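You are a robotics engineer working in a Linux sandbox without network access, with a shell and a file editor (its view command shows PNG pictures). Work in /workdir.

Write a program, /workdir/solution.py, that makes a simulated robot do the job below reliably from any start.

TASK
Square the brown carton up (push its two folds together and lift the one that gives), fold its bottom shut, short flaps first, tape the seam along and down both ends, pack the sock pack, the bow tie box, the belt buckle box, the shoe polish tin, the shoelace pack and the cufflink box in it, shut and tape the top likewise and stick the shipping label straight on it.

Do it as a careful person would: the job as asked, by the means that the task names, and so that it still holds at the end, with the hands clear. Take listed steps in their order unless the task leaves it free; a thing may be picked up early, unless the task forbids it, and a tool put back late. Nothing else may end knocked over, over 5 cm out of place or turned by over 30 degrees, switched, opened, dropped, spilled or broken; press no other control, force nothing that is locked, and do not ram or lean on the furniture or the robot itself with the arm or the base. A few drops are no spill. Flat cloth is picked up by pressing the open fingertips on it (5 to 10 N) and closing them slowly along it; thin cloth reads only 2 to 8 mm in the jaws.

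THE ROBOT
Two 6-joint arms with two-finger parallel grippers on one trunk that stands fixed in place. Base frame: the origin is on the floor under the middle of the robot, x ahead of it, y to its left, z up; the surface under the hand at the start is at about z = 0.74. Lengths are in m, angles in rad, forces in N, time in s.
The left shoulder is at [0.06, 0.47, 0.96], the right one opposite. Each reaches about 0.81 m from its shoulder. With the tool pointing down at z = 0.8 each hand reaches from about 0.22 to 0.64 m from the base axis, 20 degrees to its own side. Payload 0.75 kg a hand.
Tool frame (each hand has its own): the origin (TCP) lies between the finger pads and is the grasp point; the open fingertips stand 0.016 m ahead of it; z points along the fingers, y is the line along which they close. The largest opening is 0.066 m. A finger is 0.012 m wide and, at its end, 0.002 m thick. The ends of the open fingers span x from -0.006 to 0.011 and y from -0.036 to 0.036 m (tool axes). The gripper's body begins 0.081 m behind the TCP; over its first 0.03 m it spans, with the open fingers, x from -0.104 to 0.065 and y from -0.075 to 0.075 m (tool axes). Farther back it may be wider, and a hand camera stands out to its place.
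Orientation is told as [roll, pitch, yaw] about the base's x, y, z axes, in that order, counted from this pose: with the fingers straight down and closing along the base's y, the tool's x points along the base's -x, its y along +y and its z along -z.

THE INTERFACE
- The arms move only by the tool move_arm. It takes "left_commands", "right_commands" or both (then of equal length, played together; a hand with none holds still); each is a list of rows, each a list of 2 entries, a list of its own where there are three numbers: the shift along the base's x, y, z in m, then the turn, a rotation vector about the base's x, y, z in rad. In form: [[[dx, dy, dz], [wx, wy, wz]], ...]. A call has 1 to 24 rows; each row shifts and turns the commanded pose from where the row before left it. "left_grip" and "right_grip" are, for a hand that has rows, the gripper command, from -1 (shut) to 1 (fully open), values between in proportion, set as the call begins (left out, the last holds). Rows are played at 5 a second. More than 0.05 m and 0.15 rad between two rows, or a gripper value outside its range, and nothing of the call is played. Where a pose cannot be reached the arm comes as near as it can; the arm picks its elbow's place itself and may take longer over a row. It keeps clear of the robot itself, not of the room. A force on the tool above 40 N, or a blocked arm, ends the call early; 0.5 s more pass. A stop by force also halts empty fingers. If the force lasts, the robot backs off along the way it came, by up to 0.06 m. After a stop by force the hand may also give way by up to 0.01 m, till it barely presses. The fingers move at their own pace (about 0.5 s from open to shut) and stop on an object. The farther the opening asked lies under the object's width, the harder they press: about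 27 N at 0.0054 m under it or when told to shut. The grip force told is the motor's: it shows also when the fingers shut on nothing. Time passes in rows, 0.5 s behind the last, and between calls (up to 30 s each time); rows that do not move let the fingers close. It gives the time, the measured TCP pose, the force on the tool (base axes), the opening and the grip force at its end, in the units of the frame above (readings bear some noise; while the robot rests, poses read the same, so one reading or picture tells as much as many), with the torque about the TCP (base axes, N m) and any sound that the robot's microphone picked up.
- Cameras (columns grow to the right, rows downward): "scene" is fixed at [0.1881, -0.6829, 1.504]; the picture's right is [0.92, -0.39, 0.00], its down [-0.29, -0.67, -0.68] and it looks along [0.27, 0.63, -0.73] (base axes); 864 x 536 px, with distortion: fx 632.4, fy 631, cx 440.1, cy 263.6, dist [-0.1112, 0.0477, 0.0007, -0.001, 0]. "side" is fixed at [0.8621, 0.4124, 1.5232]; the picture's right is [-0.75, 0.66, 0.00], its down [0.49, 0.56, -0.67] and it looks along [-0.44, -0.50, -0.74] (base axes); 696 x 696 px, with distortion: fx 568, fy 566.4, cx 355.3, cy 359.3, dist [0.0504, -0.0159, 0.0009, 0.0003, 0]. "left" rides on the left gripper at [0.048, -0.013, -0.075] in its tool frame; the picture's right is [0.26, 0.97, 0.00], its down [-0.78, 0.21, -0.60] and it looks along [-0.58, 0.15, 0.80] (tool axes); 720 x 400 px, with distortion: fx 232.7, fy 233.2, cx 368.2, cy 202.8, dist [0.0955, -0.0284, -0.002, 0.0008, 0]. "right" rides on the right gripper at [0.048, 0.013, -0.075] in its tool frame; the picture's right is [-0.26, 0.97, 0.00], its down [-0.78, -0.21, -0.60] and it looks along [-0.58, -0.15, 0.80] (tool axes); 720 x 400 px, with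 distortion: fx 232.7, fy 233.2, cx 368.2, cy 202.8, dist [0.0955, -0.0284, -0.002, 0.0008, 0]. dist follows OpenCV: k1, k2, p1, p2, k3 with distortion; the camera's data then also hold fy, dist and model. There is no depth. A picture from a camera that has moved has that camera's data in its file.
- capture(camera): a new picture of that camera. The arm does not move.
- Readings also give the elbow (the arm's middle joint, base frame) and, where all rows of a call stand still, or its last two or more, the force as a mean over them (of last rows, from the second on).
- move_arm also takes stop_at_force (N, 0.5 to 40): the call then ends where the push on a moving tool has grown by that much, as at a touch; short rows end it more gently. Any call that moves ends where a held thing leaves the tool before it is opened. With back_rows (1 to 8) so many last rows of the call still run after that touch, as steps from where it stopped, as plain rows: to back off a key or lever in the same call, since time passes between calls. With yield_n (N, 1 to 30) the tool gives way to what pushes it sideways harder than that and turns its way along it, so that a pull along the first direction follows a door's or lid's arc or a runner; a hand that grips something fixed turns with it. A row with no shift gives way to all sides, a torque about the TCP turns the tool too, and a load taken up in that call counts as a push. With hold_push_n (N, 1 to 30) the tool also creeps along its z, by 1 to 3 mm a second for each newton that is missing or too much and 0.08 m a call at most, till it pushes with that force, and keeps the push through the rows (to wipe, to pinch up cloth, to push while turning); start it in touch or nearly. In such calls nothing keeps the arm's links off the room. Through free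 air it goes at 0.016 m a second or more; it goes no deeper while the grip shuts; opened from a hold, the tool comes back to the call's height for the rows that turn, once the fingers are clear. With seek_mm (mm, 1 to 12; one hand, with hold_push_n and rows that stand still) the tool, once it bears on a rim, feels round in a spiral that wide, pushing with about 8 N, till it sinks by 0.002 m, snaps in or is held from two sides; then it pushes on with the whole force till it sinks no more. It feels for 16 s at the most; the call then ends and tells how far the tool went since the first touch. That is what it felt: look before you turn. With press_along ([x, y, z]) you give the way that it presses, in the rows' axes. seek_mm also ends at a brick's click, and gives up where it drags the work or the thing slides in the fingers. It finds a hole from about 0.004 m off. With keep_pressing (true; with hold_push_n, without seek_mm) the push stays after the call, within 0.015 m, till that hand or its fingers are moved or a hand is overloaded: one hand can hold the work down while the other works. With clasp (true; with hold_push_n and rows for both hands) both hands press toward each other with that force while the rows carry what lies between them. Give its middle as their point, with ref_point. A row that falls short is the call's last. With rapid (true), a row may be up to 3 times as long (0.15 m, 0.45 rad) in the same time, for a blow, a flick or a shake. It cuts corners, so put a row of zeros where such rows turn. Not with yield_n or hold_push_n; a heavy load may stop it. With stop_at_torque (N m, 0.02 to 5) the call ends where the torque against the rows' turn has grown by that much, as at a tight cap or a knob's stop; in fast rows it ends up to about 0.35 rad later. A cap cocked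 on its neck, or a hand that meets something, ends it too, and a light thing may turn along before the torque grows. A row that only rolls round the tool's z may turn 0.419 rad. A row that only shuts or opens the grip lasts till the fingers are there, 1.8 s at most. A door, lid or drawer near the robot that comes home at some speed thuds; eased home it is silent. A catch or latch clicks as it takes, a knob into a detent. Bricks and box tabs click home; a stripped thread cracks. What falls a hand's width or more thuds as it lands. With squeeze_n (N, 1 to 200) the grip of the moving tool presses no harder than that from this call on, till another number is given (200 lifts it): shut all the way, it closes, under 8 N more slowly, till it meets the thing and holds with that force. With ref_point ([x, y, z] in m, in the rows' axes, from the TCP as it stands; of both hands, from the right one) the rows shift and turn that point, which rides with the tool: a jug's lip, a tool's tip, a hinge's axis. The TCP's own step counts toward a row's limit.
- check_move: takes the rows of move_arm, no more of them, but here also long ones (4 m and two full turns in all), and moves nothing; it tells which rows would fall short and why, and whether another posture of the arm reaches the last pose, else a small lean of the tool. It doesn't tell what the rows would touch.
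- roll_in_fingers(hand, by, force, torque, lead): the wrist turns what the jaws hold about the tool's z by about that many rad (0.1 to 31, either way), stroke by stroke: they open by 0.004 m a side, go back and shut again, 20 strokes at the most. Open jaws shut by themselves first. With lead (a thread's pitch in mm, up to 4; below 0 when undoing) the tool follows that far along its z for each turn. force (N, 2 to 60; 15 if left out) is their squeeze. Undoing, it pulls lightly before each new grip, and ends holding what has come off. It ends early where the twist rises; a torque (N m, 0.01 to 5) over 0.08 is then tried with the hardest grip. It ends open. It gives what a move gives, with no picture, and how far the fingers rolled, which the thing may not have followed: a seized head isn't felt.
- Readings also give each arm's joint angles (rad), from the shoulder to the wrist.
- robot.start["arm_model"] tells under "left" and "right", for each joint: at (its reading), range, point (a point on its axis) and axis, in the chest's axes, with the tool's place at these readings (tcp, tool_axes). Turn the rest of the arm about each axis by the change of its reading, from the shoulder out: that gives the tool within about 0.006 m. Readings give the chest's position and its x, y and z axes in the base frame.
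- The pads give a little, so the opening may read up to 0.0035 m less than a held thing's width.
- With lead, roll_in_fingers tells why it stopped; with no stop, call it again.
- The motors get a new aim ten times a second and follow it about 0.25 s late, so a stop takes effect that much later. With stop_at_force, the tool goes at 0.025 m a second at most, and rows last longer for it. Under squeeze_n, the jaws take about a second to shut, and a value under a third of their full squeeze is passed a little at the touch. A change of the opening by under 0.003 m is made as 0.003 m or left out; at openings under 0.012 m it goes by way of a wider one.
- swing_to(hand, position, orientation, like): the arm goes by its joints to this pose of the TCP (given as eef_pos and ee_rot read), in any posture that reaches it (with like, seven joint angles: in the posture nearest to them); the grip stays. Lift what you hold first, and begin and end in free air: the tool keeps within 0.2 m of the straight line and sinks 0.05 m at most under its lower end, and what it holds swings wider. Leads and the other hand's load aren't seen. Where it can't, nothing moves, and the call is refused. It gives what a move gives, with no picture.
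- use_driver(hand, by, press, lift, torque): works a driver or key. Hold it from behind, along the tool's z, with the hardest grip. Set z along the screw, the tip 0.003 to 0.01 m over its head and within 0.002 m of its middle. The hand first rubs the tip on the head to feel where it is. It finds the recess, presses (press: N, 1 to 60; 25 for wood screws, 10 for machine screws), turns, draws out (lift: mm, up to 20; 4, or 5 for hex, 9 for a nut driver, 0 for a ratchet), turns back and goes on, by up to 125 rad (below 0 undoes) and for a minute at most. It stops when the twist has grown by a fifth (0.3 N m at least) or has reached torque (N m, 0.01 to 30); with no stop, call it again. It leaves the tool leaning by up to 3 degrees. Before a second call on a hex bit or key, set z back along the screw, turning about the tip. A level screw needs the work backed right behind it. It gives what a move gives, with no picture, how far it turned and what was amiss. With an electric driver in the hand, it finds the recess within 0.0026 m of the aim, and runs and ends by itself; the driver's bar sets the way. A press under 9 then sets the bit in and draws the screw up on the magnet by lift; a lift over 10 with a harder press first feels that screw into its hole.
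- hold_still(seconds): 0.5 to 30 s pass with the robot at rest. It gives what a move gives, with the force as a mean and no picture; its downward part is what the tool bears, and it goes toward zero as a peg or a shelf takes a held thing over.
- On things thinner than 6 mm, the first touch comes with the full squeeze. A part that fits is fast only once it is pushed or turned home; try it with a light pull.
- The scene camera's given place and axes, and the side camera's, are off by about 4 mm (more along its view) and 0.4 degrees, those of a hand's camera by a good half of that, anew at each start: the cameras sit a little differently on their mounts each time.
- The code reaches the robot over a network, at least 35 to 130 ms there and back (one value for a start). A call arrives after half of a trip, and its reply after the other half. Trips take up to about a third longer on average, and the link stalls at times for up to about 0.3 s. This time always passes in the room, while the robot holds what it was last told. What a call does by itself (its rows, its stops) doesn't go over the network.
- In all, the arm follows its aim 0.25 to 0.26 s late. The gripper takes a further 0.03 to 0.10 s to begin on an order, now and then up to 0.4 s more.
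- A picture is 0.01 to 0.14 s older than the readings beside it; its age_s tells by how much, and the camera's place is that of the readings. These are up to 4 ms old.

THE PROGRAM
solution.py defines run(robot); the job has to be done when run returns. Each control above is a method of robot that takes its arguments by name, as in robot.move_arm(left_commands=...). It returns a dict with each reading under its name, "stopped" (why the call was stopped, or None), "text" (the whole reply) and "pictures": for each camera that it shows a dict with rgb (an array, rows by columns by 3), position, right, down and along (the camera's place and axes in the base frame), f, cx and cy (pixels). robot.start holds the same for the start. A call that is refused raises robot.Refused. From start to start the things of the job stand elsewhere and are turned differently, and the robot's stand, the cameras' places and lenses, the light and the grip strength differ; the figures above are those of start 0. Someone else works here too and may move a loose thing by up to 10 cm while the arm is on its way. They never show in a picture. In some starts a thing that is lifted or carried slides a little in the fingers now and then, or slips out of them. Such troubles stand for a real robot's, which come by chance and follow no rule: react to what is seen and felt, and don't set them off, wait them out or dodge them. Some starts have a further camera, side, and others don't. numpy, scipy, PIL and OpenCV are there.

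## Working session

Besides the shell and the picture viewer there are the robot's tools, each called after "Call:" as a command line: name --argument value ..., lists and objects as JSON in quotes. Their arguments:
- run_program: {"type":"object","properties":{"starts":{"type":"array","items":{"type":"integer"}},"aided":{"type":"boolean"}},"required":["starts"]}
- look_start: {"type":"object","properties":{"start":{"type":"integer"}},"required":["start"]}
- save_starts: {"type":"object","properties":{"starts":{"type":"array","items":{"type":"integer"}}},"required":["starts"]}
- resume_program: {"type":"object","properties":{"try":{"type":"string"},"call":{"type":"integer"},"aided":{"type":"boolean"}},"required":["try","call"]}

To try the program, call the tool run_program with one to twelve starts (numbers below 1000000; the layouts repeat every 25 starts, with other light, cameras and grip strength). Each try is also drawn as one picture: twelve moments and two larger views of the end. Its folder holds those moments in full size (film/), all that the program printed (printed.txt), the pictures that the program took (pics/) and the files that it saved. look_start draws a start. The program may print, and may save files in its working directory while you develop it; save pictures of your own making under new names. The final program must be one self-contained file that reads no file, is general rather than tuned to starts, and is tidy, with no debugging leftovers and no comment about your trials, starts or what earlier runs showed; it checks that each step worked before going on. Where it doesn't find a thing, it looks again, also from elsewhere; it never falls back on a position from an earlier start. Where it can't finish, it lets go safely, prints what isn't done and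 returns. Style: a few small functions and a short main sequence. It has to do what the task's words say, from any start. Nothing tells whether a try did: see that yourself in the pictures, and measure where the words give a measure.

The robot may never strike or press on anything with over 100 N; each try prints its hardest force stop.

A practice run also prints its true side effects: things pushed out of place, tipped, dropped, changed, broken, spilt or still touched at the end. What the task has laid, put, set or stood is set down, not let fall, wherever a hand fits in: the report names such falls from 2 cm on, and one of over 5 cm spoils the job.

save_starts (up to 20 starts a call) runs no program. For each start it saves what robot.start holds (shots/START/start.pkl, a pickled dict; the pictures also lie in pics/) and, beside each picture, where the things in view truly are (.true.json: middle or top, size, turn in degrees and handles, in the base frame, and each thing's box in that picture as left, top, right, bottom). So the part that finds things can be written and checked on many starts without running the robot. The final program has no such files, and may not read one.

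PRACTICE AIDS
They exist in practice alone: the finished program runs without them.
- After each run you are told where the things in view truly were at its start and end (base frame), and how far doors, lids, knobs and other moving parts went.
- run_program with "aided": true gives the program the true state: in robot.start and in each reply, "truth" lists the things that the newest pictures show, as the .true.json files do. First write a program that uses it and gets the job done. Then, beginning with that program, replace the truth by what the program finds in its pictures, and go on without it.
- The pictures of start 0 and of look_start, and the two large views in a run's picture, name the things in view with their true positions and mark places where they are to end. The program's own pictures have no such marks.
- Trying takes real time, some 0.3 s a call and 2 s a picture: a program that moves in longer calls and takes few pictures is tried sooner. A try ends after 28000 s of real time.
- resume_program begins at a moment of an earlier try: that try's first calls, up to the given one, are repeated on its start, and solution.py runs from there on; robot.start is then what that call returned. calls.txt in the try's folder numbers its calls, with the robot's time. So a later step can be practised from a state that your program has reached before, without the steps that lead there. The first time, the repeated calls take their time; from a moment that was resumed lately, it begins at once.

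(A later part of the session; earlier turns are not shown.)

```bash
cd /workdir; cat src/h_square.py; cat src/g_goods.py
```

```text
SECTION='Squaring the carton and turning it'
NOTE='Where both hands can work on the upright carton, where it is stood up, and where it is laid down.'
BENCH=np.array([0.383,-0.076,rad(56.5)]); STOOD=np.array([0.385,-0.15,rad(5)]); LYING=np.array([0.43,-0.08,rad(10)])
def wedge_pose(place,y=0.208,z=-0.001):
    """The shut left hand's pose with its tips at the flat carton's left fold."""
    K=rz(place[2]); M=K@rx(rad(-27))@DOWN; return spot(place)+K@[0,y,z]-M@[0.002,0,0.016],M
def right_fold(angle): return np.array([0,-0.035-SHORT*np.cos(rad(angle)),SHORT*np.sin(rad(angle))])
def crook_pose(place,angle,back=0,lift=0):
    """The open right hand's pose with its outer fingertip at the right fold, when the walls have opened by some degrees."""
    K=rz(place[2]); M=K@rx(rad(np.interp(angle,[100,135],[8,18])))@DOWN
    return spot(place,lift+0.001-0.004*min(angle/60,1))+K@(right_fold(angle)-Y*back)-M@[0.002,-0.033,0.016],M
def opened(box,corner=np.pi/2):
    """The lying carton as it is when its walls have turned to another angle."""
    return Carton(box.place+rz(box.place[2])@Y*SHORT/2*(np.cos(box.corner)-np.cos(corner)),corner=corner)
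def stand_way(box,spin,turn):
    """The right hand's way on to the upper flap of the lying carton, and with it to where it is stood up, turning it that far on the way."""
    half=SHORT/2+BOARD; hinge=np.array([-TALL/2,-np.cos(box.corner)*SHORT/2,half-BOARD/2]); way=[]
    for part in np.linspace(0,1,19):
        tilt=part*turn; place=box.place+(STOOD-box.place)*min(1,2*part); K=rz(place[2])@ry(tilt); F=K@ry(rad(20)*np.sin(tilt)**2*min(1,9*(1-part)))
        middle=spot(place,half*np.cos(tilt)+(box.rim()-TALL/2)*np.sin(tilt)+0.008*turn*min(10*part,10*(1-part),1)); way.append((middle+K@hinge+F@[-0.05,-0.01,0],F@ry(rad(10)*max(1-2*tilt,0))@tool(rz(spin)@X,-Z)))
    return [back_off(way[0],0.065)]+way+[back_off(way[-1],0.065)]*(not turn)
def plan_stand(arm,box,margin,turn=np.pi/2):
    """Such a way that leaves the wrist and the forearm some margin, its first joints and the carton at its end, or None."""
    def fits(path): return np.abs(path[:,4]).min()>0.1+12*margin and np.abs(path[:,[3,5]]).max()<3.02-12*margin and min(own_room(body(arm,q,0)) for q in path[:12])>margin
    for spin in rad([20,12,4,-4,28,-12,-20]):
        way=stand_way(box,spin,turn)
        with contextlib.suppress(Unreachable): return way,posture(arm,way,fits),Carton(STOOD,turn>0,box.sealed,box.corner)
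def can_square(job,place,margin):
    """Whether both hands can work at the folds of the flat carton at a place, and its walls have room to be overbent."""
    fixed=job.around(job.box,*job.goods); left,right=job.rig.left,job.rig.right
    poses=[(left,wedge_pose(place,0.217,0.006),0.556),(right,crook_pose(place,0,0.012,0.008),0.565),(right,crook_pose(place,135),0.565)]
    if place[0]<0.35+margin or any(norm(p-M[:,2]*WRIST-shoulder(arm.name))>far-margin for arm,(p,M),far in poses): return False
    if footing(area(place,[-0.14,-0.195],[0.14,0.275]),fixed)<margin or any(room_for(arm,pose,stack(fixed),SIDE[arm.name])<margin/2-0.002 for arm,pose,_ in poses): return False
    return any(plan_stand(right,opened(Carton(place,corner=FLAT)),0.005+0.5*margin,turn) for turn in (np.pi/2,0))
def squaring_place(job,place):
    """The flat carton's place if it can be squared there, or else the nearest one where it can."""
    if can_square(job,place,0): return place
    shifts=np.mgrid[-0.2:0.11:0.01,-0.1:0.25:0.01,-0.6:0.61:0.05].reshape(3,-1).T
    for shift in shifts[np.argsort(norm(shifts*[1,1,0.15]))]:
        if can_square(job,place+shift,0.012): return place+shift
    raise Trouble('there is no room to square the carton')
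def make_room(job):
    """Put the goods out of the way and draw the flat carton to where it can be squared."""
    box=job.box; here=opened(box,0).place; goal=squaring_place(job,here); zone=[area(place,[-0.145,-0.205],[0.145,0.215]) for place in np.linspace(here,goal,4)]
    zone+=[area(goal,[-0.145,0],[0.145,0.25]),area(goal,[-0.04,0],[0.04,0.285]),area(STOOD,[-0.11,-0.14],[0.11,0.14])]; clear(job,zone)
    if goods_moved(job): clear(job,zone)
    for _ in range(8):
        here=opened(box,0).place; pulls=[[spot(place,0.011)+rz(place[2])@Y*0.135*end for place in (here,goal)] for end in (1,-1)]
        start,end=max(pulls,key=lambda pull:norm(pull[1]-pull[0])+5*(pull[1]-pull[0])@(pull[0]-spot(here,0.011))*(norm(pull[1]-pull[0])>0.012))
        if norm(end-start)<0.02 and can_square(job,here,0): return
        if not slide(job.rig,job.rig.right,start,end,job.around(box)): break
        box.place[:2]+=(end-start)[:2]/2; job.look_at_box(0.1+20*(box.corner>rad(5)),0.1,['right'])
    raise Trouble('the flat carton could not be drawn into reach')
def bring_to_folds(job,place,angle,poke_height):
    rig=job.rig; left,right=rig.left,rig.right; near={'left':wedge_pose(place,0.217,0.006),'right':crook_pose(place,angle,0.012,poke_height+0.001)}
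    travel(rig,left,[raised(left,near['left'],0.08),near['left']],job.around(),-1)
    travel(rig,right,[raised(right,near['right'],0.06),near['right']]+[crook_pose(place,each) for each in np.linspace(angle,135,10)],job.around(),1)
    if job.box_moved(): return False
    rig.go(**near); rig.settle(left,right,within=0.001); rig.go(0.005,left=wedge_pose(place),right=crook_pose(place,angle,0,poke_height-0.001)); left.way[:]=0
    return True
def lift_fold(rig,place,steps,lift=0):
    """Follow the right fold through some angles, pushing it at the left one; returns how far apart the fingertips have come."""
    left,right=rig.left,rig.right
    for force,angle in steps:
        right.push=force*rz(place[2])@unit(0.205*Y-right_fold(angle)); left.push=-0.9*right.push*[1,1,0]-4*Z
        if not rig.go(0.01,left=[wedge_pose(place)]*3,right=crook_pose(place,angle,0,lift)): return np.inf
    (p,M),(p_right,M_right)=rig.at(left),rig.at(right); return norm(p+M@TIP-p_right-M_right@[0.002,-0.033,0.016])
def gives(rig,place,poke_height):
    """Push the two folds together ever harder and lift the right one; tells whether the walls part, or else lowers it again."""
    flat=lift_fold(rig,place,[(8,1)],poke_height-0.005)
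    if 0.404<flat<np.inf and lift_fold(rig,place,[(10,5),(14,9),(17,13),(20,17),(17,22)],poke_height-0.004)<flat-0.004: return True
    lift_fold(rig,place,[(8,12),(4,3)],poke_height-0.005); return False
def push_open(job,poke_height):
    """Open the walls, follow the right fold up and over, and bend the walls so far that they spring back square.
    The folds go no farther than that, so the fingertip holds them there only lightly."""
    rig=job.rig; left,right=rig.left,rig.right; place=opened(job.box,0).place; K=rz(place[2]); start=np.degrees(job.box.corner)*(job.box.corner>rad(15))
    def bend(push,*angles,lift=0): right.push=K@push; rig.go(0.01,right=[crook_pose(place,angle,0,lift) for angle in angles])
    if not bring_to_folds(job,place,start,poke_height): return
    if (start or gives(rig,place,poke_height)) and lift_fold(rig,place,[step for step in ((10,35),(6,50),(4,65),(3,74)) if step[1]>start])<np.inf:
        bend([0,6,-11],*[max(start,77)]*3); left.relax()
        rig.go(left=[up(wedge_pose(place),0.002),wedge_pose(place,0.255,0.1),raised(left,wedge_pose(place,0.33,0.17),0)]); job.park(left)
        bend([0,3,-12],84,90); bend([0,2,-5],100,110,115); bend(NO_PUSH,125,135,lift=0.002); rig.wait(20)
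        bend([0,2,-5],130,120,110,100,90); job.box=opened(job.box)
    left.relax(); right.relax(); p,M=right.pose(); rig.go(0.01,right=[(p,M),(p+K@[0,-0.04,0.05],M)]); lift_off(rig,left)
def square(job):
    for poke_height in (0.01,0.012,0.009,0.014,0.011,0.008,0.013):
        if job.box.corner<rad(30): make_room(job)
        push_open(job,poke_height); job.look_at_box(90,1,or_else=[opened(job.box,corner) for corner in (FLAT,0.8)])
        if job.box.corner>rad(80): return
    raise Trouble('the carton would not open')
def swing_up(job):
    """Pinch the upper flap of the lying carton and swing it upright, or failing that draw it to where that can be done."""
    rig=job.rig; right=rig.right; lying=job.box
    plan=plan_stand(right,lying,0.012) or plan_stand(right,lying,0.004) or plan_stand(right,lying,0.008,0) or plan_stand(right,lying,0,0)
    if not plan: raise Unreachable('the lying carton is out of reach')
    way,q,then=plan; travel(rig,right,q,job.around(),0); job.check_box(); rig.go(right=way[1]); rig.settle(right)
    if rig.grip(right,-1)>0.0008: rig.go(right=way[2:20]); rig.settle(right,within=0.003); job.box=then
    rig.grip(right,0); rig.steer(right=[raised(right,back_off(right.pose(),far),0) for far in (0.04,0.07)]); job.look_at_box(8,20,or_else=[lying]*(job.box is then))
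def stand_up(job):
    for _ in range(5):
        if not job.box.upright: swing_up(job)
    if not job.box.upright: raise Trouble('the carton could not be stood up')
def clasp_step(hand,span,slants,state,gap=0,force=0):
    """Pose, push and normal of a shut hand whose tip presses on one of two walls a span apart; its slant is lean, dip and roll in degrees.
    The state is the point midway between the two tips, the heading of those walls and how far the hands have rolled with the carton."""
    K=rz(state[3]); normal=-SIDE[hand]*K@Y; lean,dip,roll=rad(slants[hand]); z=-normal*np.cos(lean)+np.sin(lean)*K@ry(dip+state[4])@X
    return poke(state[:3]+normal*(span/2+BOARD+gap),normal,tool(z,np.cross(normal,z))@rz(roll)),-normal*force,normal
def clasp(job,way,span,**slants):
    """Take the carton through some states between the fingertips of both hands."""
    rig=job.rig; steps=[(way[0],0,3)]+[(state,0,6) for state in way]
    def step(hand,*where): return clasp_step(hand,span,slants,*where)
    starts={arm:posture(arm,[step(hand,*where)[0] for where in [(way[0],0.035),*steps]]) for hand,arm in rig.arms.items()}
    for arm,q in starts.items(): travel(rig,arm,q,job.around(),-1)
    job.check_box(); rig.steer(**{hand:[step(hand,way[0],gap)[0] for gap in (0.02,0.008,0.004)] for hand in SIDE})
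    rig.servo(left=[step('left',*where)[:2] for where in steps],right=[step('right',*where) for where in steps])
    rig.left.relax(); rig.right.relax(); rig.go(0.01,**{hand:step(hand,way[-1],0.035)[0] for hand in SIDE})
def on_bench(box,within=0.024): return norm((box.place-BENCH)*[1,1,0.15])<within
def slide_carton(job,goal):
    """Slide the upright carton to a place, by its end walls or else by its long ones."""
    way=np.array([np.r_[spot(place,job.box.rim()-0.045),place[2],0] for place in np.linspace(job.box.place,goal,6)])
    try: clasp(job,way,LONG,left=(64,90,115),right=(62,35,65))
    except Unreachable: clasp(job,way-[0,0,0,np.pi/2,0],SHORT,left=(54,40,65),right=(64,100,65))
    job.box.place=goal.copy(); job.look_at_box()
def bring_back(job,fit=lambda box:True):
    """Slide the carton back to the bench if it has left it or does not stand fit for a purpose."""
    for _ in range(3):
        if on_bench(job.box,0.032) and fit(job.box): return
        slide_carton(job,BENCH)
def swing_down(job):
    """Lift the carton near one long wall, so that it swings on to the other, and set it down."""
    box=job.box; start=np.r_[box.at(np.array([-0.048,0,-0.06]))[0],box.place[2],0]; lifted=start+[0,0,0.05,0,0.25]
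    arc=[np.r_[spot(LYING,0.188*np.cos(angle))+rz(LYING[2])@X*(0.188*np.sin(angle)-0.13),LYING[2],0.8] for angle in rad([19,26,33,40,45])]
    clasp(job,[*np.linspace(start,lifted,4),*np.linspace(lifted,arc[0]+[-0.02,0,0.022,0,0],7)[1:],*arc],LONG,left=(54,65,115),right=(45,35,65))
    job.box=Carton(LYING,sealed=True); job.look_at_box(1,20,or_else=[box])
def lay_down(job):
    for _ in range(3):
        if job.box.upright: bring_back(job); swing_down(job)
    if job.box.upright: raise Trouble('the carton could not be turned over')
SECTION='Handling the goods'
LEAN=rad(24); LEANS=rad([24,12,36,48])
def opening(width): return float(min(1,2*width/0.066-1))
def back_off(pose,far): return pose[0]-pose[1][:,2]*far,pose[1]
def grasp(good,foot,K,lean):
    """Hand pose that holds a good by its upper half; foot is the middle of its underside, K its axes."""
    M=K@ry(-lean)@DOWN; return foot+K@Z*(good.size[2]-0.007)-M@[0.001,0,0.009],M
def grasp_pose(good,spin,lean): foot,K=good.frame(); return grasp(good,foot,K@rz(spin),lean)
def gape(good,spin):
    """The gripper command that clears a good; one that is grasped askew turns as the fingers close."""
    skew=0 if good.round else abs(wrap(spin,np.pi/2)); return opening(good.size[1]/np.cos(skew)+0.022*np.tan(skew)+0.016)
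def grasp_room(arm,good,spin,lean,stacked): return room_for(arm,grasp_pose(good,spin,lean),stacked,gape(good,spin))
def grasps(arm,good,leans,stacked):
    """Room, spin and lean of the grasps of a good, the roomiest first."""
    spins=np.arange(0,6.28,np.pi/6 if good.round else np.pi/2 if good.size[0]<0.055 else np.pi); most=(0.06-good.size[1])*20
    return sorted([(grasp_room(arm,good,spin+skew,lean,stacked)-0.005*abs(lean-LEAN)-0.006*abs(skew),spin+skew,lean)
                   for lean in leans for spin in spins for skew in np.array([0,-0.5,0.5,-1,1])*most],reverse=True)
def best_room(arm,good,leans,stacked): return grasps(arm,good,leans,stacked)[0][0]
def slide(rig,arm,start,goal,solids):
    """Press the shut fingertips on the top of something and draw it along; tells whether the arm could do that."""
    stacked=stack(solids); choices=[]
    for lean,roll in rad([(10,80),(20,80),(30,80),(38,80),(30,45),(40,45)]):
        for M in [rz(heading)@ry(-lean)@DOWN@rz(side*roll) for heading in np.arange(0,6.28,np.pi/8) for side in (1,-1)]:
            ends=[poke(point,Z,M) for point in (start,goal)]; choices.append((min(room_for(arm,pose,stacked,-1) for pose in ends)-0.012*abs(lean-0.45),ends))
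    for room,(first,last) in sorted(choices,key=lambda choice:-choice[0]):
        if room<-0.006: break
        try: q=posture(arm,[raised(arm,first,0.05),first,last,raised(arm,last,0.05)])
        except Unreachable: continue
        travel(rig,arm,q,solids,-1); rig.steer(**{arm.name:[up(first,0.02),up(first,0.006)]}); points=np.linspace(first[0],last[0],2+int(norm(goal-start)/0.025))
        rig.servo(**{arm.name:[((point,first[1]),2*(k>1)*unit(goal-start)-5*Z,Z) for k,point in enumerate([points[0],*points,points[-1]])]})
        arm.relax(); rig.go(**{arm.name:[up(last,0.01),raised(arm,last,0.05)]})
        return True
    return False
def free_up(job,arm,good,leans):
    """Slide a good the shortest free way to where it can be grasped; tells whether there is one."""
    solids=job.around(good); stacked=stack(solids); top=good.top(); ways=[rz(heading)@X for heading in np.arange(0,6.28,np.pi/8)]
    front,back=min(job.edge+0.04,top[0]),max(job.edge+0.4,top[0])
    for far in np.arange(0.015,0.25,0.015):
        ways=[way for way in ways if front<(top+way*far)[0]<back and footing(good.at(good.place+way*far).solids()[0],solids)>0.004]
        for room,*way in sorted([(best_room(arm,good.at(good.place+way*far),leans,stacked),*way) for way in ways],reverse=True):
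            if room<0.004: break
            there=good.at(good.place+np.array(way)*far)
            if plan_grasp(arm,there,leans,stacked) and any(slide(job.rig,hand,top,top+np.array(way)*far,solids) for hand in job.rig.arms.values()):
                good.place=there.place; job.park(job.rig.right); return True
    return False
def way_down(arm,pose,stacked,grip):
    """From where the hand's camera sees what lies at a grasp down to it: along the fingers, or else more steeply."""
    starts=[back_off(pose,0.09),raised(arm,back_off(pose,0.045),0.045),raised(arm,pose,0.09)]
    return [max(starts,key=lambda start:min(room_for(arm,start,stacked,grip),0.006)),raised(arm,pose,0.03),pose]
def grasp_way(arm,good,spin,lean,stacked):
    """Down on to a good and up with it."""
    pose=grasp_pose(good,spin,lean); return way_down(arm,pose,stacked,gape(good,spin))+[raised(arm,pose,0.07)]
def roomy_posture(arm,way,stacked,grip):
    """The first joints for a way along which the arm keeps off the solids and its wrist off its stops, or None."""
    def fits(path): return np.abs(path[:,[3,5]]).max()<2.85 and min(gaps(body(arm,q,grip),stacked).min() for q in path)>-0.004
    with contextlib.suppress(Unreachable): return posture(arm,way,fits)
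def plan_grasp(arm,good,leans,stacked):
    for room,spin,lean in grasps(arm,good,leans,stacked):
        if room<-0.003: break
        q=roomy_posture(arm,grasp_way(arm,good,spin,lean,stacked),stacked,gape(good,spin))
        if q is not None: return q,spin,lean
def holding(rig,arm,good): return arm.grip<0 and abs(rig.width(arm)+0.002-good.size[1])<0.009
def take(job,arm,good,leans):
    """Pick a good up from the table; returns the lean of the grasp, or None if other things leave no room for it."""
    rig=job.rig
    for _ in range(8):
        plan=plan_grasp(arm,good,leans,stack(job.around(good)))
        if not plan:
            if arm is rig.right or not (free_up(job,arm,good,leans) or pass_over(job,good,leans)): return None
            job.look_for(good,arm); continue
        q,spin,lean=plan; heading=good.place[2]; wide=gape(good,spin); travel(rig,arm,q,job.around(),wide); moved=job.look_for(good,arm)
        turned=0 if good.round else wrap(good.place[2]-heading,np.pi/2 if good.size[0]<0.055 else np.pi); spin+=heading+turned-good.place[2]
        way=grasp_way(arm,good,spin,lean,stack(job.around(good)))
        if moved>0.012 or abs(turned)>0.2: continue
        travel(rig,arm,q,job.around())
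        if not arm.can_track(way[1:]): continue
        rig.steer(**{arm.name:way[1:2]}); rig.settle(arm); rig.steer(**{arm.name:[up(way[2],0.014),way[2]]})
        if rig.at(arm)[0][2]<way[2][0][2]+0.006:
            rig.settle(arm); rig.grip(arm,opening(good.size[1]+0.004))
            if good.has_tipped(rig.grip(arm,-1)+0.002):
                way=grasp_way(arm,good,spin,lean,stack(job.around(good))); rig.grip(arm,gape(good,0)); rig.go(**{arm.name:way[2]}); rig.grip(arm,-1)
        arm.relax()
        if holding(rig,arm,good) and rig.go(**{arm.name:way[3]}) and holding(rig,arm,good):
            arm.held=np.array([[*ry(lean)@[x*(good.size[0]/2-0.015),0,good.size[2]/2-0.007]+Z*0.009,0.026] for x in (-1,0,1)]); job.carried=arm,good,way; return lean
        rig.grip(arm,wide); rig.go(**{arm.name:way[0]}); job.look_for(good,arm)
    raise Trouble(f'the {good.name} could not be picked up')
def feel_down(rig,arm,pose,most):
    """Go on down from a pose, that far at the most, until the hand stops following."""
    for depth in np.arange(0.008,most,0.008):
        if not rig.go(**{arm.name:up(pose,-depth)}) or rig.at(arm)[0][2]>pose[0][2]-depth+0.005: rig.go(**{arm.name:up(pose,0.008-depth)}); break
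def set_down(job,arm,good,way,doubt=0):
    """Bring the held good down a way, whose end may be too high by some doubt, let it go and come back; tells whether it was held to the end."""
    rig=job.rig; travel(rig,arm,way,job.around(good))
    if holding(rig,arm,good) and rig.steer(**{arm.name:way[1:]}): feel_down(rig,arm,way[-1],doubt)
    held=holding(rig,arm,good)
    if held and rig.at(arm)[0][2]>way[-1][0][2]+0.02: raise Trouble(f'the {good.name} does not come down')
    arm.let_go(); job.carried=None; arm.relax(); rig.grip(arm,opening(good.size[1]+0.014))
    rig.go(0.02,**{arm.name:[pose for pose in way[::-1] if pose[0][2]>arm.pose()[0][2]+0.005] or way[0]}); return held
def put_back(job):
    """Set the carried good down where it was taken from."""
    arm,good,way=job.carried; set_down(job,arm,good,way[:3])
def area(place,low,high): middle,_,half=block([*low,0],[*high,0.1]); return spot(place)+rz(place[2])@middle,rz(place[2]),half
def free_places(job,good,zone):
    """The good as it would lie at the places outside a zone where it has room and leaves room for the fingers at the others,
    with that room; the tops of goods that are packed later count as the least roomy."""
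    fingers=[area(other.place,[-0.015,-other.size[1]/2-0.012],[0.015,other.size[1]/2+0.012]) for other in job.goods if other is not good and not other.round]
    solids=job.around(good,job.box)+zone+fingers; base=shoulder('left')[:2]
    def turned(xy,level): return [good.at(np.r_[xy,np.arctan2(*(xy-base)[::-1])+turn],level) for turn in rad([0,-25,25,-50,50,-80,80])]
    grid=np.mgrid[job.edge+0.035:job.edge+0.4:0.012,-0.1:0.5:0.012].reshape(2,-1).T; grid=grid[norm(grid-base)>0.27]
    for xy in grid[gaps(np.array([[*spot(xy,0.003),good.size[1]/2+0.006] for xy in grid]),stack(solids)).min(1)>0]:
        for there in turned(xy,0):
            room=footing(there.solids()[0],solids)
            if room>0.004: yield there,room
    for other in job.goods[job.goods.index(good)+1:]:
        for there in turned(other.place[:2],other.size[2]):
            if footing(there.solids()[0],job.around(good,other,job.box)+zone)>0.004: yield there,-0.002
def when_packing(job,*but):
    """What will stand on the table while the goods are packed, as stacked solids."""
    box=Carton(BENCH,True,True); box.flaps[::2]=-19; return stack(job.around(job.box,*but)+box.boards())
def free_place(job,arm,good,zone,lean):
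    """The good at the best of those places, near by and easily grasped again, or None."""
    now=stack(job.around(good)); later=when_packing(job,good) if zone else now; zone=zone or job.box.boards()
    places=[(min(room,grasp_room(arm,there,0,lean,now),grasp_room(arm,there,0,LEAN,later))-0.02*norm(there.place[:2]-good.place[:2]),there) for there,room in free_places(job,good,zone)]
    for room,there in sorted(places,key=lambda entry:-entry[0])[:80]:
        if room>-0.014 and all(roomy_posture(arm,grasp_way(arm,there,0,*case),case[1],gape(good,0)) is not None for case in ((lean,now),(LEAN,later))): return there
def move_to(job,arm,good,there,lean):
    way=grasp_way(arm,there.at(there.place,there.level+0.001),0,lean,stack(job.around(good)))
    if set_down(job,arm,good,way[:3]): good.place,good.level=there.place,there.level
    job.look_for(good,arm); job.park(arm)
def put_aside(job,good,zone):
    """Move a good out of a zone, or at least to where it can be grasped better; tells whether there was room to pick it up."""
    arm=job.rig.left; lean=take(job,arm,good,LEANS)
    if lean is None: return False
    there=free_place(job,arm,good,zone,lean) or lean!=LEAN and free_place(job,arm,good,[],lean)
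    if not there: raise Trouble(f'there is no room to put the {good.name} aside')
    move_to(job,arm,good,there,lean); return True
def pass_over(job,good,leans):
    """Have the right hand bring a far good to where the left one can grasp it; tells whether it could."""
    left,right=job.rig.left,job.rig.right; solids=job.around(good); stacked=stack(solids); places=np.mgrid[job.edge+0.045:0.55:0.02,-0.15:0.2:0.02,0.4:1.3:0.4].reshape(3,-1).T
    if norm(good.top()-shoulder('left'))<0.66: return False
    if not plan_grasp(right,good,LEANS,stacked) and free_up(job,right,good,LEANS): job.look_for(good,right)
    plan=plan_grasp(right,good,LEANS,stacked)
    for there in map(good.at,places[np.argsort(-places[:,1])] if plan else ()):
        if footing(there.solids()[0],solids)>0.008 and grasp_room(right,there,0,plan[2],stacked)>0.003 and best_room(left,there,leans,stacked)>0.003:
            job.park(left); lean=take(job,right,good,[plan[2]])
            if lean is not None: move_to(job,right,good,there,lean)
            return lean is not None
    return False
def make_way(job,good,zone):
    """Put a neighbour of a hemmed-in good further off."""
    away=np.arctan2(*(good.place[:2]-shoulder('left')[:2])[::-1]); zone=zone+[area([*good.place[:2],away],[-0.16,-0.08],[0.07,0.08])]
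    near=sorted([other for other in job.goods if other is not good and footing(other.solids()[0],zone[-1:])<0],key=lambda other:norm(other.place[:2]-good.place[:2]))
    if not any(put_aside(job,other,zone) for other in near): raise Trouble(f'there is no room to grasp the {good.name}')
def goods_moved(job):
    """Whether a fresh look beside the bench shows that goods have been moved since they were last seen; notes their new places."""
    left=job.rig.left; views=look(job.rig,left,spot(BENCH)+0.18*Y,SPYING,job.around()); job.park(left); views.append(job.rig.shoot('scene')); moved=False
    for good in job.goods:
        seen=copy.copy(good)
        if seen.find(views,job.large(good),job.edge,0.14) and norm(seen.place[:2]-good.place[:2])>0.025: good.place=seen.place; moved=True
    return moved
def clear(job,zone):
    """Put aside the goods that lie in a zone or where the carton is worked on, and if possible those that it would hide."""
    left=job.rig.left; zone=zone+[area(BENCH,[-0.11,-0.145],[0.11,0.145]),area(LYING,[-0.155,-0.14],[0.075,0.14])]
    later=when_packing(job,*job.goods)
    for _ in range(16):
        inside=[good for good in job.goods if footing(good.solids()[0],zone)<0]
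        inside.sort(key=lambda good:-min(best_room(left,good,[LEAN],stack(job.around(good))),0.003)-0.001*good.size[0])
        if not inside: break
        if not any(put_aside(job,good,zone) for good in inside): make_way(job,inside[0],zone)
    else: raise Trouble('the goods could not be put out of the way')
    for good in job.goods:
        if good.place[1]<0.12 and best_room(left,good,[LEAN],later)<-0.002: put_aside(job,good,zone)
def stow_way(job,good):
    """The way down on to a good's stack in the middle of the carton, where the short flaps do not sweep."""
    arm=job.rig.left; box=job.box; level=stack_level(job,good); K=rz(box.place[2]); tilted=K@ry(-good.row*good.tilt)@rz(-np.pi/2); edge=spot(box.place,level)+K@X*good.row*(0.036-good.size[1]/2)
    pose=grasp(good,edge+tilted@Y*good.row*good.size[1]/2,tilted,LEAN); top=box.rim()+FLAP+0.02-level
    return [raised(arm,pose,top),raised(arm,pose,top/2),up(pose,0.025),up(pose,0.002)]
def is_packed(job,good):
    """Whether the left hand's camera, looking down into the carton, finds the good's paint there."""
    rig=job.rig; box=job.box; inside=stack([area(box.place,[-SHORT/2,-LONG/2],[SHORT/2,LONG/2])]); level=stack_level(job,good)+good.size[2]
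    for view in look(rig,rig.left,spot(box.place,level),[(0.05,0,0.25,0)],job.around()):
        if any(gaps(np.array([[*spot(xy,0.01),0]]),inside)[0,0]<0 for xy in view.blobs(good.paint,level,good.patch[2],0.012)): return True
    return False
def stack_level(job,good): return 0.009+sum(other.size[2] for other in job.packed if other.row==good.row)
def stow(job,good):
    """Put a good on its stack, and feel for the stack's top if that may have slid since the carton was shaken."""
    arm=job.rig.left
    if stack_level(job,good)+good.size[2]>TALL: good.row*=-1
    for _ in range(7):
        if take(job,arm,good,[LEAN]) is None:
            zone=[area(job.box.place,[-0.11,-0.145],[0.11,0.145])]
            if not put_aside(job,good,zone): make_way(job,good,zone)
            continue
        travel(job.rig,arm,stow_way(job,good),job.around(good)); job.shaken|=bool(job.box_moved())
        if set_down(job,arm,good,stow_way(job,good),job.shaken*(stack_level(job,good)-0.005)) or is_packed(job,good): return
        job.look_for(good,arm)
    raise Trouble(f'the {good.name} could not be packed')
def pack(job):
    while job.goods:
        if not is_set_up(job.box): job.look_at_box(6,40); set_up(job); job.shaken=True
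        stow(job,job.goods[0]); job.packed.append(job.goods.pop(0))
    job.look_at_box(6,60)
```

```bash
cd /workdir; cat src/z_main.py; cat /tmp/expw.py; cat mk; ls runs/119_start284 | head -20; tail -20 runs/119_start284/printed.txt
```

```text
SECTION='The job'
STEPS=[('find the things',survey),('square the carton',square),('stand it bottom up',stand_up),('spread the bottom flaps',set_up),('fold the bottom shut',shut_flaps),('tape the bottom',tape),
       ('lay it down',lay_down),('stand it top up',stand_up),('spread the top flaps',set_up),('pack the goods',pack),('fold the top shut',shut_flaps),('tape the top',tape),
       ('stick the label on',stick_label)]
def withdraw(job):
    """Lift the hands, put back whatever they hold, and take them away from the table."""
    rig=job.rig
    for arm in rig.arms.values():
        if rig.width(arm)<0.012: arm.let_go(); rig.grip(arm,max(arm.grip,-0.5))
        lift_off(rig,arm)
    if job.carried: put_back(job)
    job.park(rig.left)
    if len(rig.right.held): put_gun(job)
    job.park(rig.right)
def do(job,step):
    """Do a step; if it meets trouble, take the hands away, look afresh and try it again."""
    for _ in range(3):
        try: return step(job)
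        except (Trouble,job.rig.robot.Refused):
            withdraw(job)
            if job.box: job.look_at_box(10,30)
    step(job)
def run(robot):
    job=Job(robot)
    for done,(_,step) in enumerate(STEPS):
        try: do(job,step)
        except Exception as trouble: print(f'Stopped because {trouble}. Not done:',', '.join(name for name,_ in STEPS[done:])); break
    with contextlib.suppress(Trouble,robot.Refused): withdraw(job)
_wait=Rig.wait
def _w(s,seconds):
    _wait(s,seconds)
    if seconds==20: f=s.reply['right_mean force']; s.shoot('scene'); log('## held',f,true_box())
Rig.wait=_w
watch('goods_moved',lambda out,t,job:log('##',COUNT[0],'goods_moved',out,f'{t:.0f}s',[g.level for g in job.goods]))
#!/bin/bash
# mk [STOP] [RUN STEP]: dev build; EXP=file appends an experiment
cd /workdir; R=None; [ -n "$2" ] && R="('$2',$3)"
{ cat src/*.py; echo "RESUME=$R; STOP=${1:-99}; SNAP='$SNAP'"; cat dev/h.py $EXP; } > solution.py; python3 -m py_compile solution.py
calls.txt
film
film.png
pics
printed.txt
solution.py
Stopped because the shoe polish tin does not come down. Not done: square the carton, stand it bottom up, spread the bottom flaps, fold the bottom shut, tape the bottom, lay it down, stand it top up, spread the top flaps, pack the goods, fold the top shut, tape the top, stick the label on
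```

```bash
cd /workdir; cut -c1-220 runs/119_start284/calls.txt | sed -n '120,200p' | awk '{print}' | head -90; ls runs/119_start284/pics | tr '\n' ' '
```

```text
120 266.1 s move_arm
121 267.9 s move_arm
122 269.0 s move_arm
123 270.6 s move_arm
124 272.3 s move_arm
125 272.4 s capture
126 272.4 s capture
127 278.2 s move_arm
128 280.4 s move_arm
129 282.6 s move_arm
130 288.3 s move_arm
131 290.3 s move_arm
132 291.6 s move_arm
133 291.7 s capture
134 291.8 s capture
135 293.7 s move_arm
136 294.5 s move_arm
137 295.2 s move_arm
138 296.0 s move_arm
139 296.9 s move_arm
140 297.9 s move_arm
141 298.6 s move_arm
142 299.4 s move_arm
143 300.1 s move_arm
144 301.7 s move_arm
145 303.5 s move_arm
146 305.0 s move_arm
147 315.0 s move_arm
148 316.8 s move_arm
149 317.8 s swing_to
150 319.5 s move_arm
151 321.1 s move_arm
152 322.2 s move_arm
153 324.0 s move_arm
154 326.6 s move_arm
155 327.3 s move_arm
156 328.9 s swing_to
157 330.4 s move_arm
158 332.4 s move_arm
159 333.5 s move_arm
160 335.1 s move_arm
161 336.8 s move_arm
162 338.5 s move_arm
163 344.0 s move_arm
164 345.5 s move_arm
165 350.9 s move_arm
166 353.7 s move_arm
167 353.7 s capture
168 357.1 s move_arm
169 357.2 s capture
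170 362.6 s move_arm
171 366.0 s move_arm
172 370.8 s move_arm
173 370.9 s capture
174 376.1 s move_arm
175 376.1 s capture
176 380.1 s move_arm
177 380.2 s capture
178 390.1 s move_arm
179 392.3 s move_arm
180 393.6 s move_arm
181 393.7 s capture
182 393.7 s capture
183 395.9 s move_arm
184 396.7 s move_arm
185 397.4 s move_arm
186 398.2 s move_arm
187 399.1 s move_arm
188 400.1 s move_arm
189 400.8 s move_arm
190 401.6 s move_arm
191 402.3 s move_arm
192 404.1 s move_arm
193 405.8 s move_arm
194 407.4 s move_arm
195 418.4 s move_arm
196 420.4 s move_arm
197 421.4 s move_arm
198 423.5 s move_arm
199 425.1 s move_arm
200 426.2 s move_arm
000_left.json 000_left.png 000_right.json 000_right.png 000_scene.json 000_scene.png 000_side.json 000_side.png 001_scene.json 001_scene.png 002_left.json 002_left.png 003_right.json 003_right.png 010_scene.json 010_scene.png 012_right.json 012_right.png 015_right.json 015_right.png 017_right.json 017_right.png 020_right.json 020_right.png 022_right.json 022_right.png 025_right.json 025_right.png 027_right.json 027_right.png 034_left.json 034_left.png 037_left.json 037_left.png 039_left.json 039_left.png 042_left.json 042_left.png 044_left.json 044_left.png 047_left.json 047_left.png 049_left.json 049_left.png 053_scene.json 053_scene.png 056_right.json 056_right.png 058_right.json 058_right.png 064_left.json 064_left.png 066_left.json 066_left.png 069_left.json 069_left.png 071_left.json 071_left.png 074_left.json 074_left.png 076_left.json 076_left.png 078_left.json 078_left.png 081_left.json 081_left.png 083_left.json 083_left.png 086_left.json 086_left.png 088_left.json 088_left.png 091_left.json 091_left.png 098_left.json 098_left.png 099_scene.json 099_scene.png 120_left.json 120_left.png 121_scene.json 121_scene.png 128_left.json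 128_left.png 129_scene.json 129_scene.png 150_left.json 150_left.png 151_scene.json 151_scene.png 159_left.json 159_left.png 160_scene.json 160_scene.png 197_left.json 197_left.png 199_left.json 199_left.png 204_right.json 204_right.png 206_right.json 206_right.png 208_scene.json 208_scene.png 212_left.json 212_left.png 213_scene.json 213_scene.png 249_left.json 249_left.png 251_left.json 251_left.png 256_right.json 256_right.png 258_right.json 258_right.png 260_scene.json 260_scene.png 264_left.json 264_left.png 265_scene.json 265_scene.png 279_left.json 279_left.png 280_scene.json 280_scene.png 287_left.json 287_left.png 288_scene.json 288_scene.png 325_left.json 325_left.png 327_left.json 327_left.png 331_right.json 331_right.png 333_right.json 333_right.png 335_scene.json 335_scene.png 339_left.json 339_left.png 340_scene.json 340_scene.png 
```

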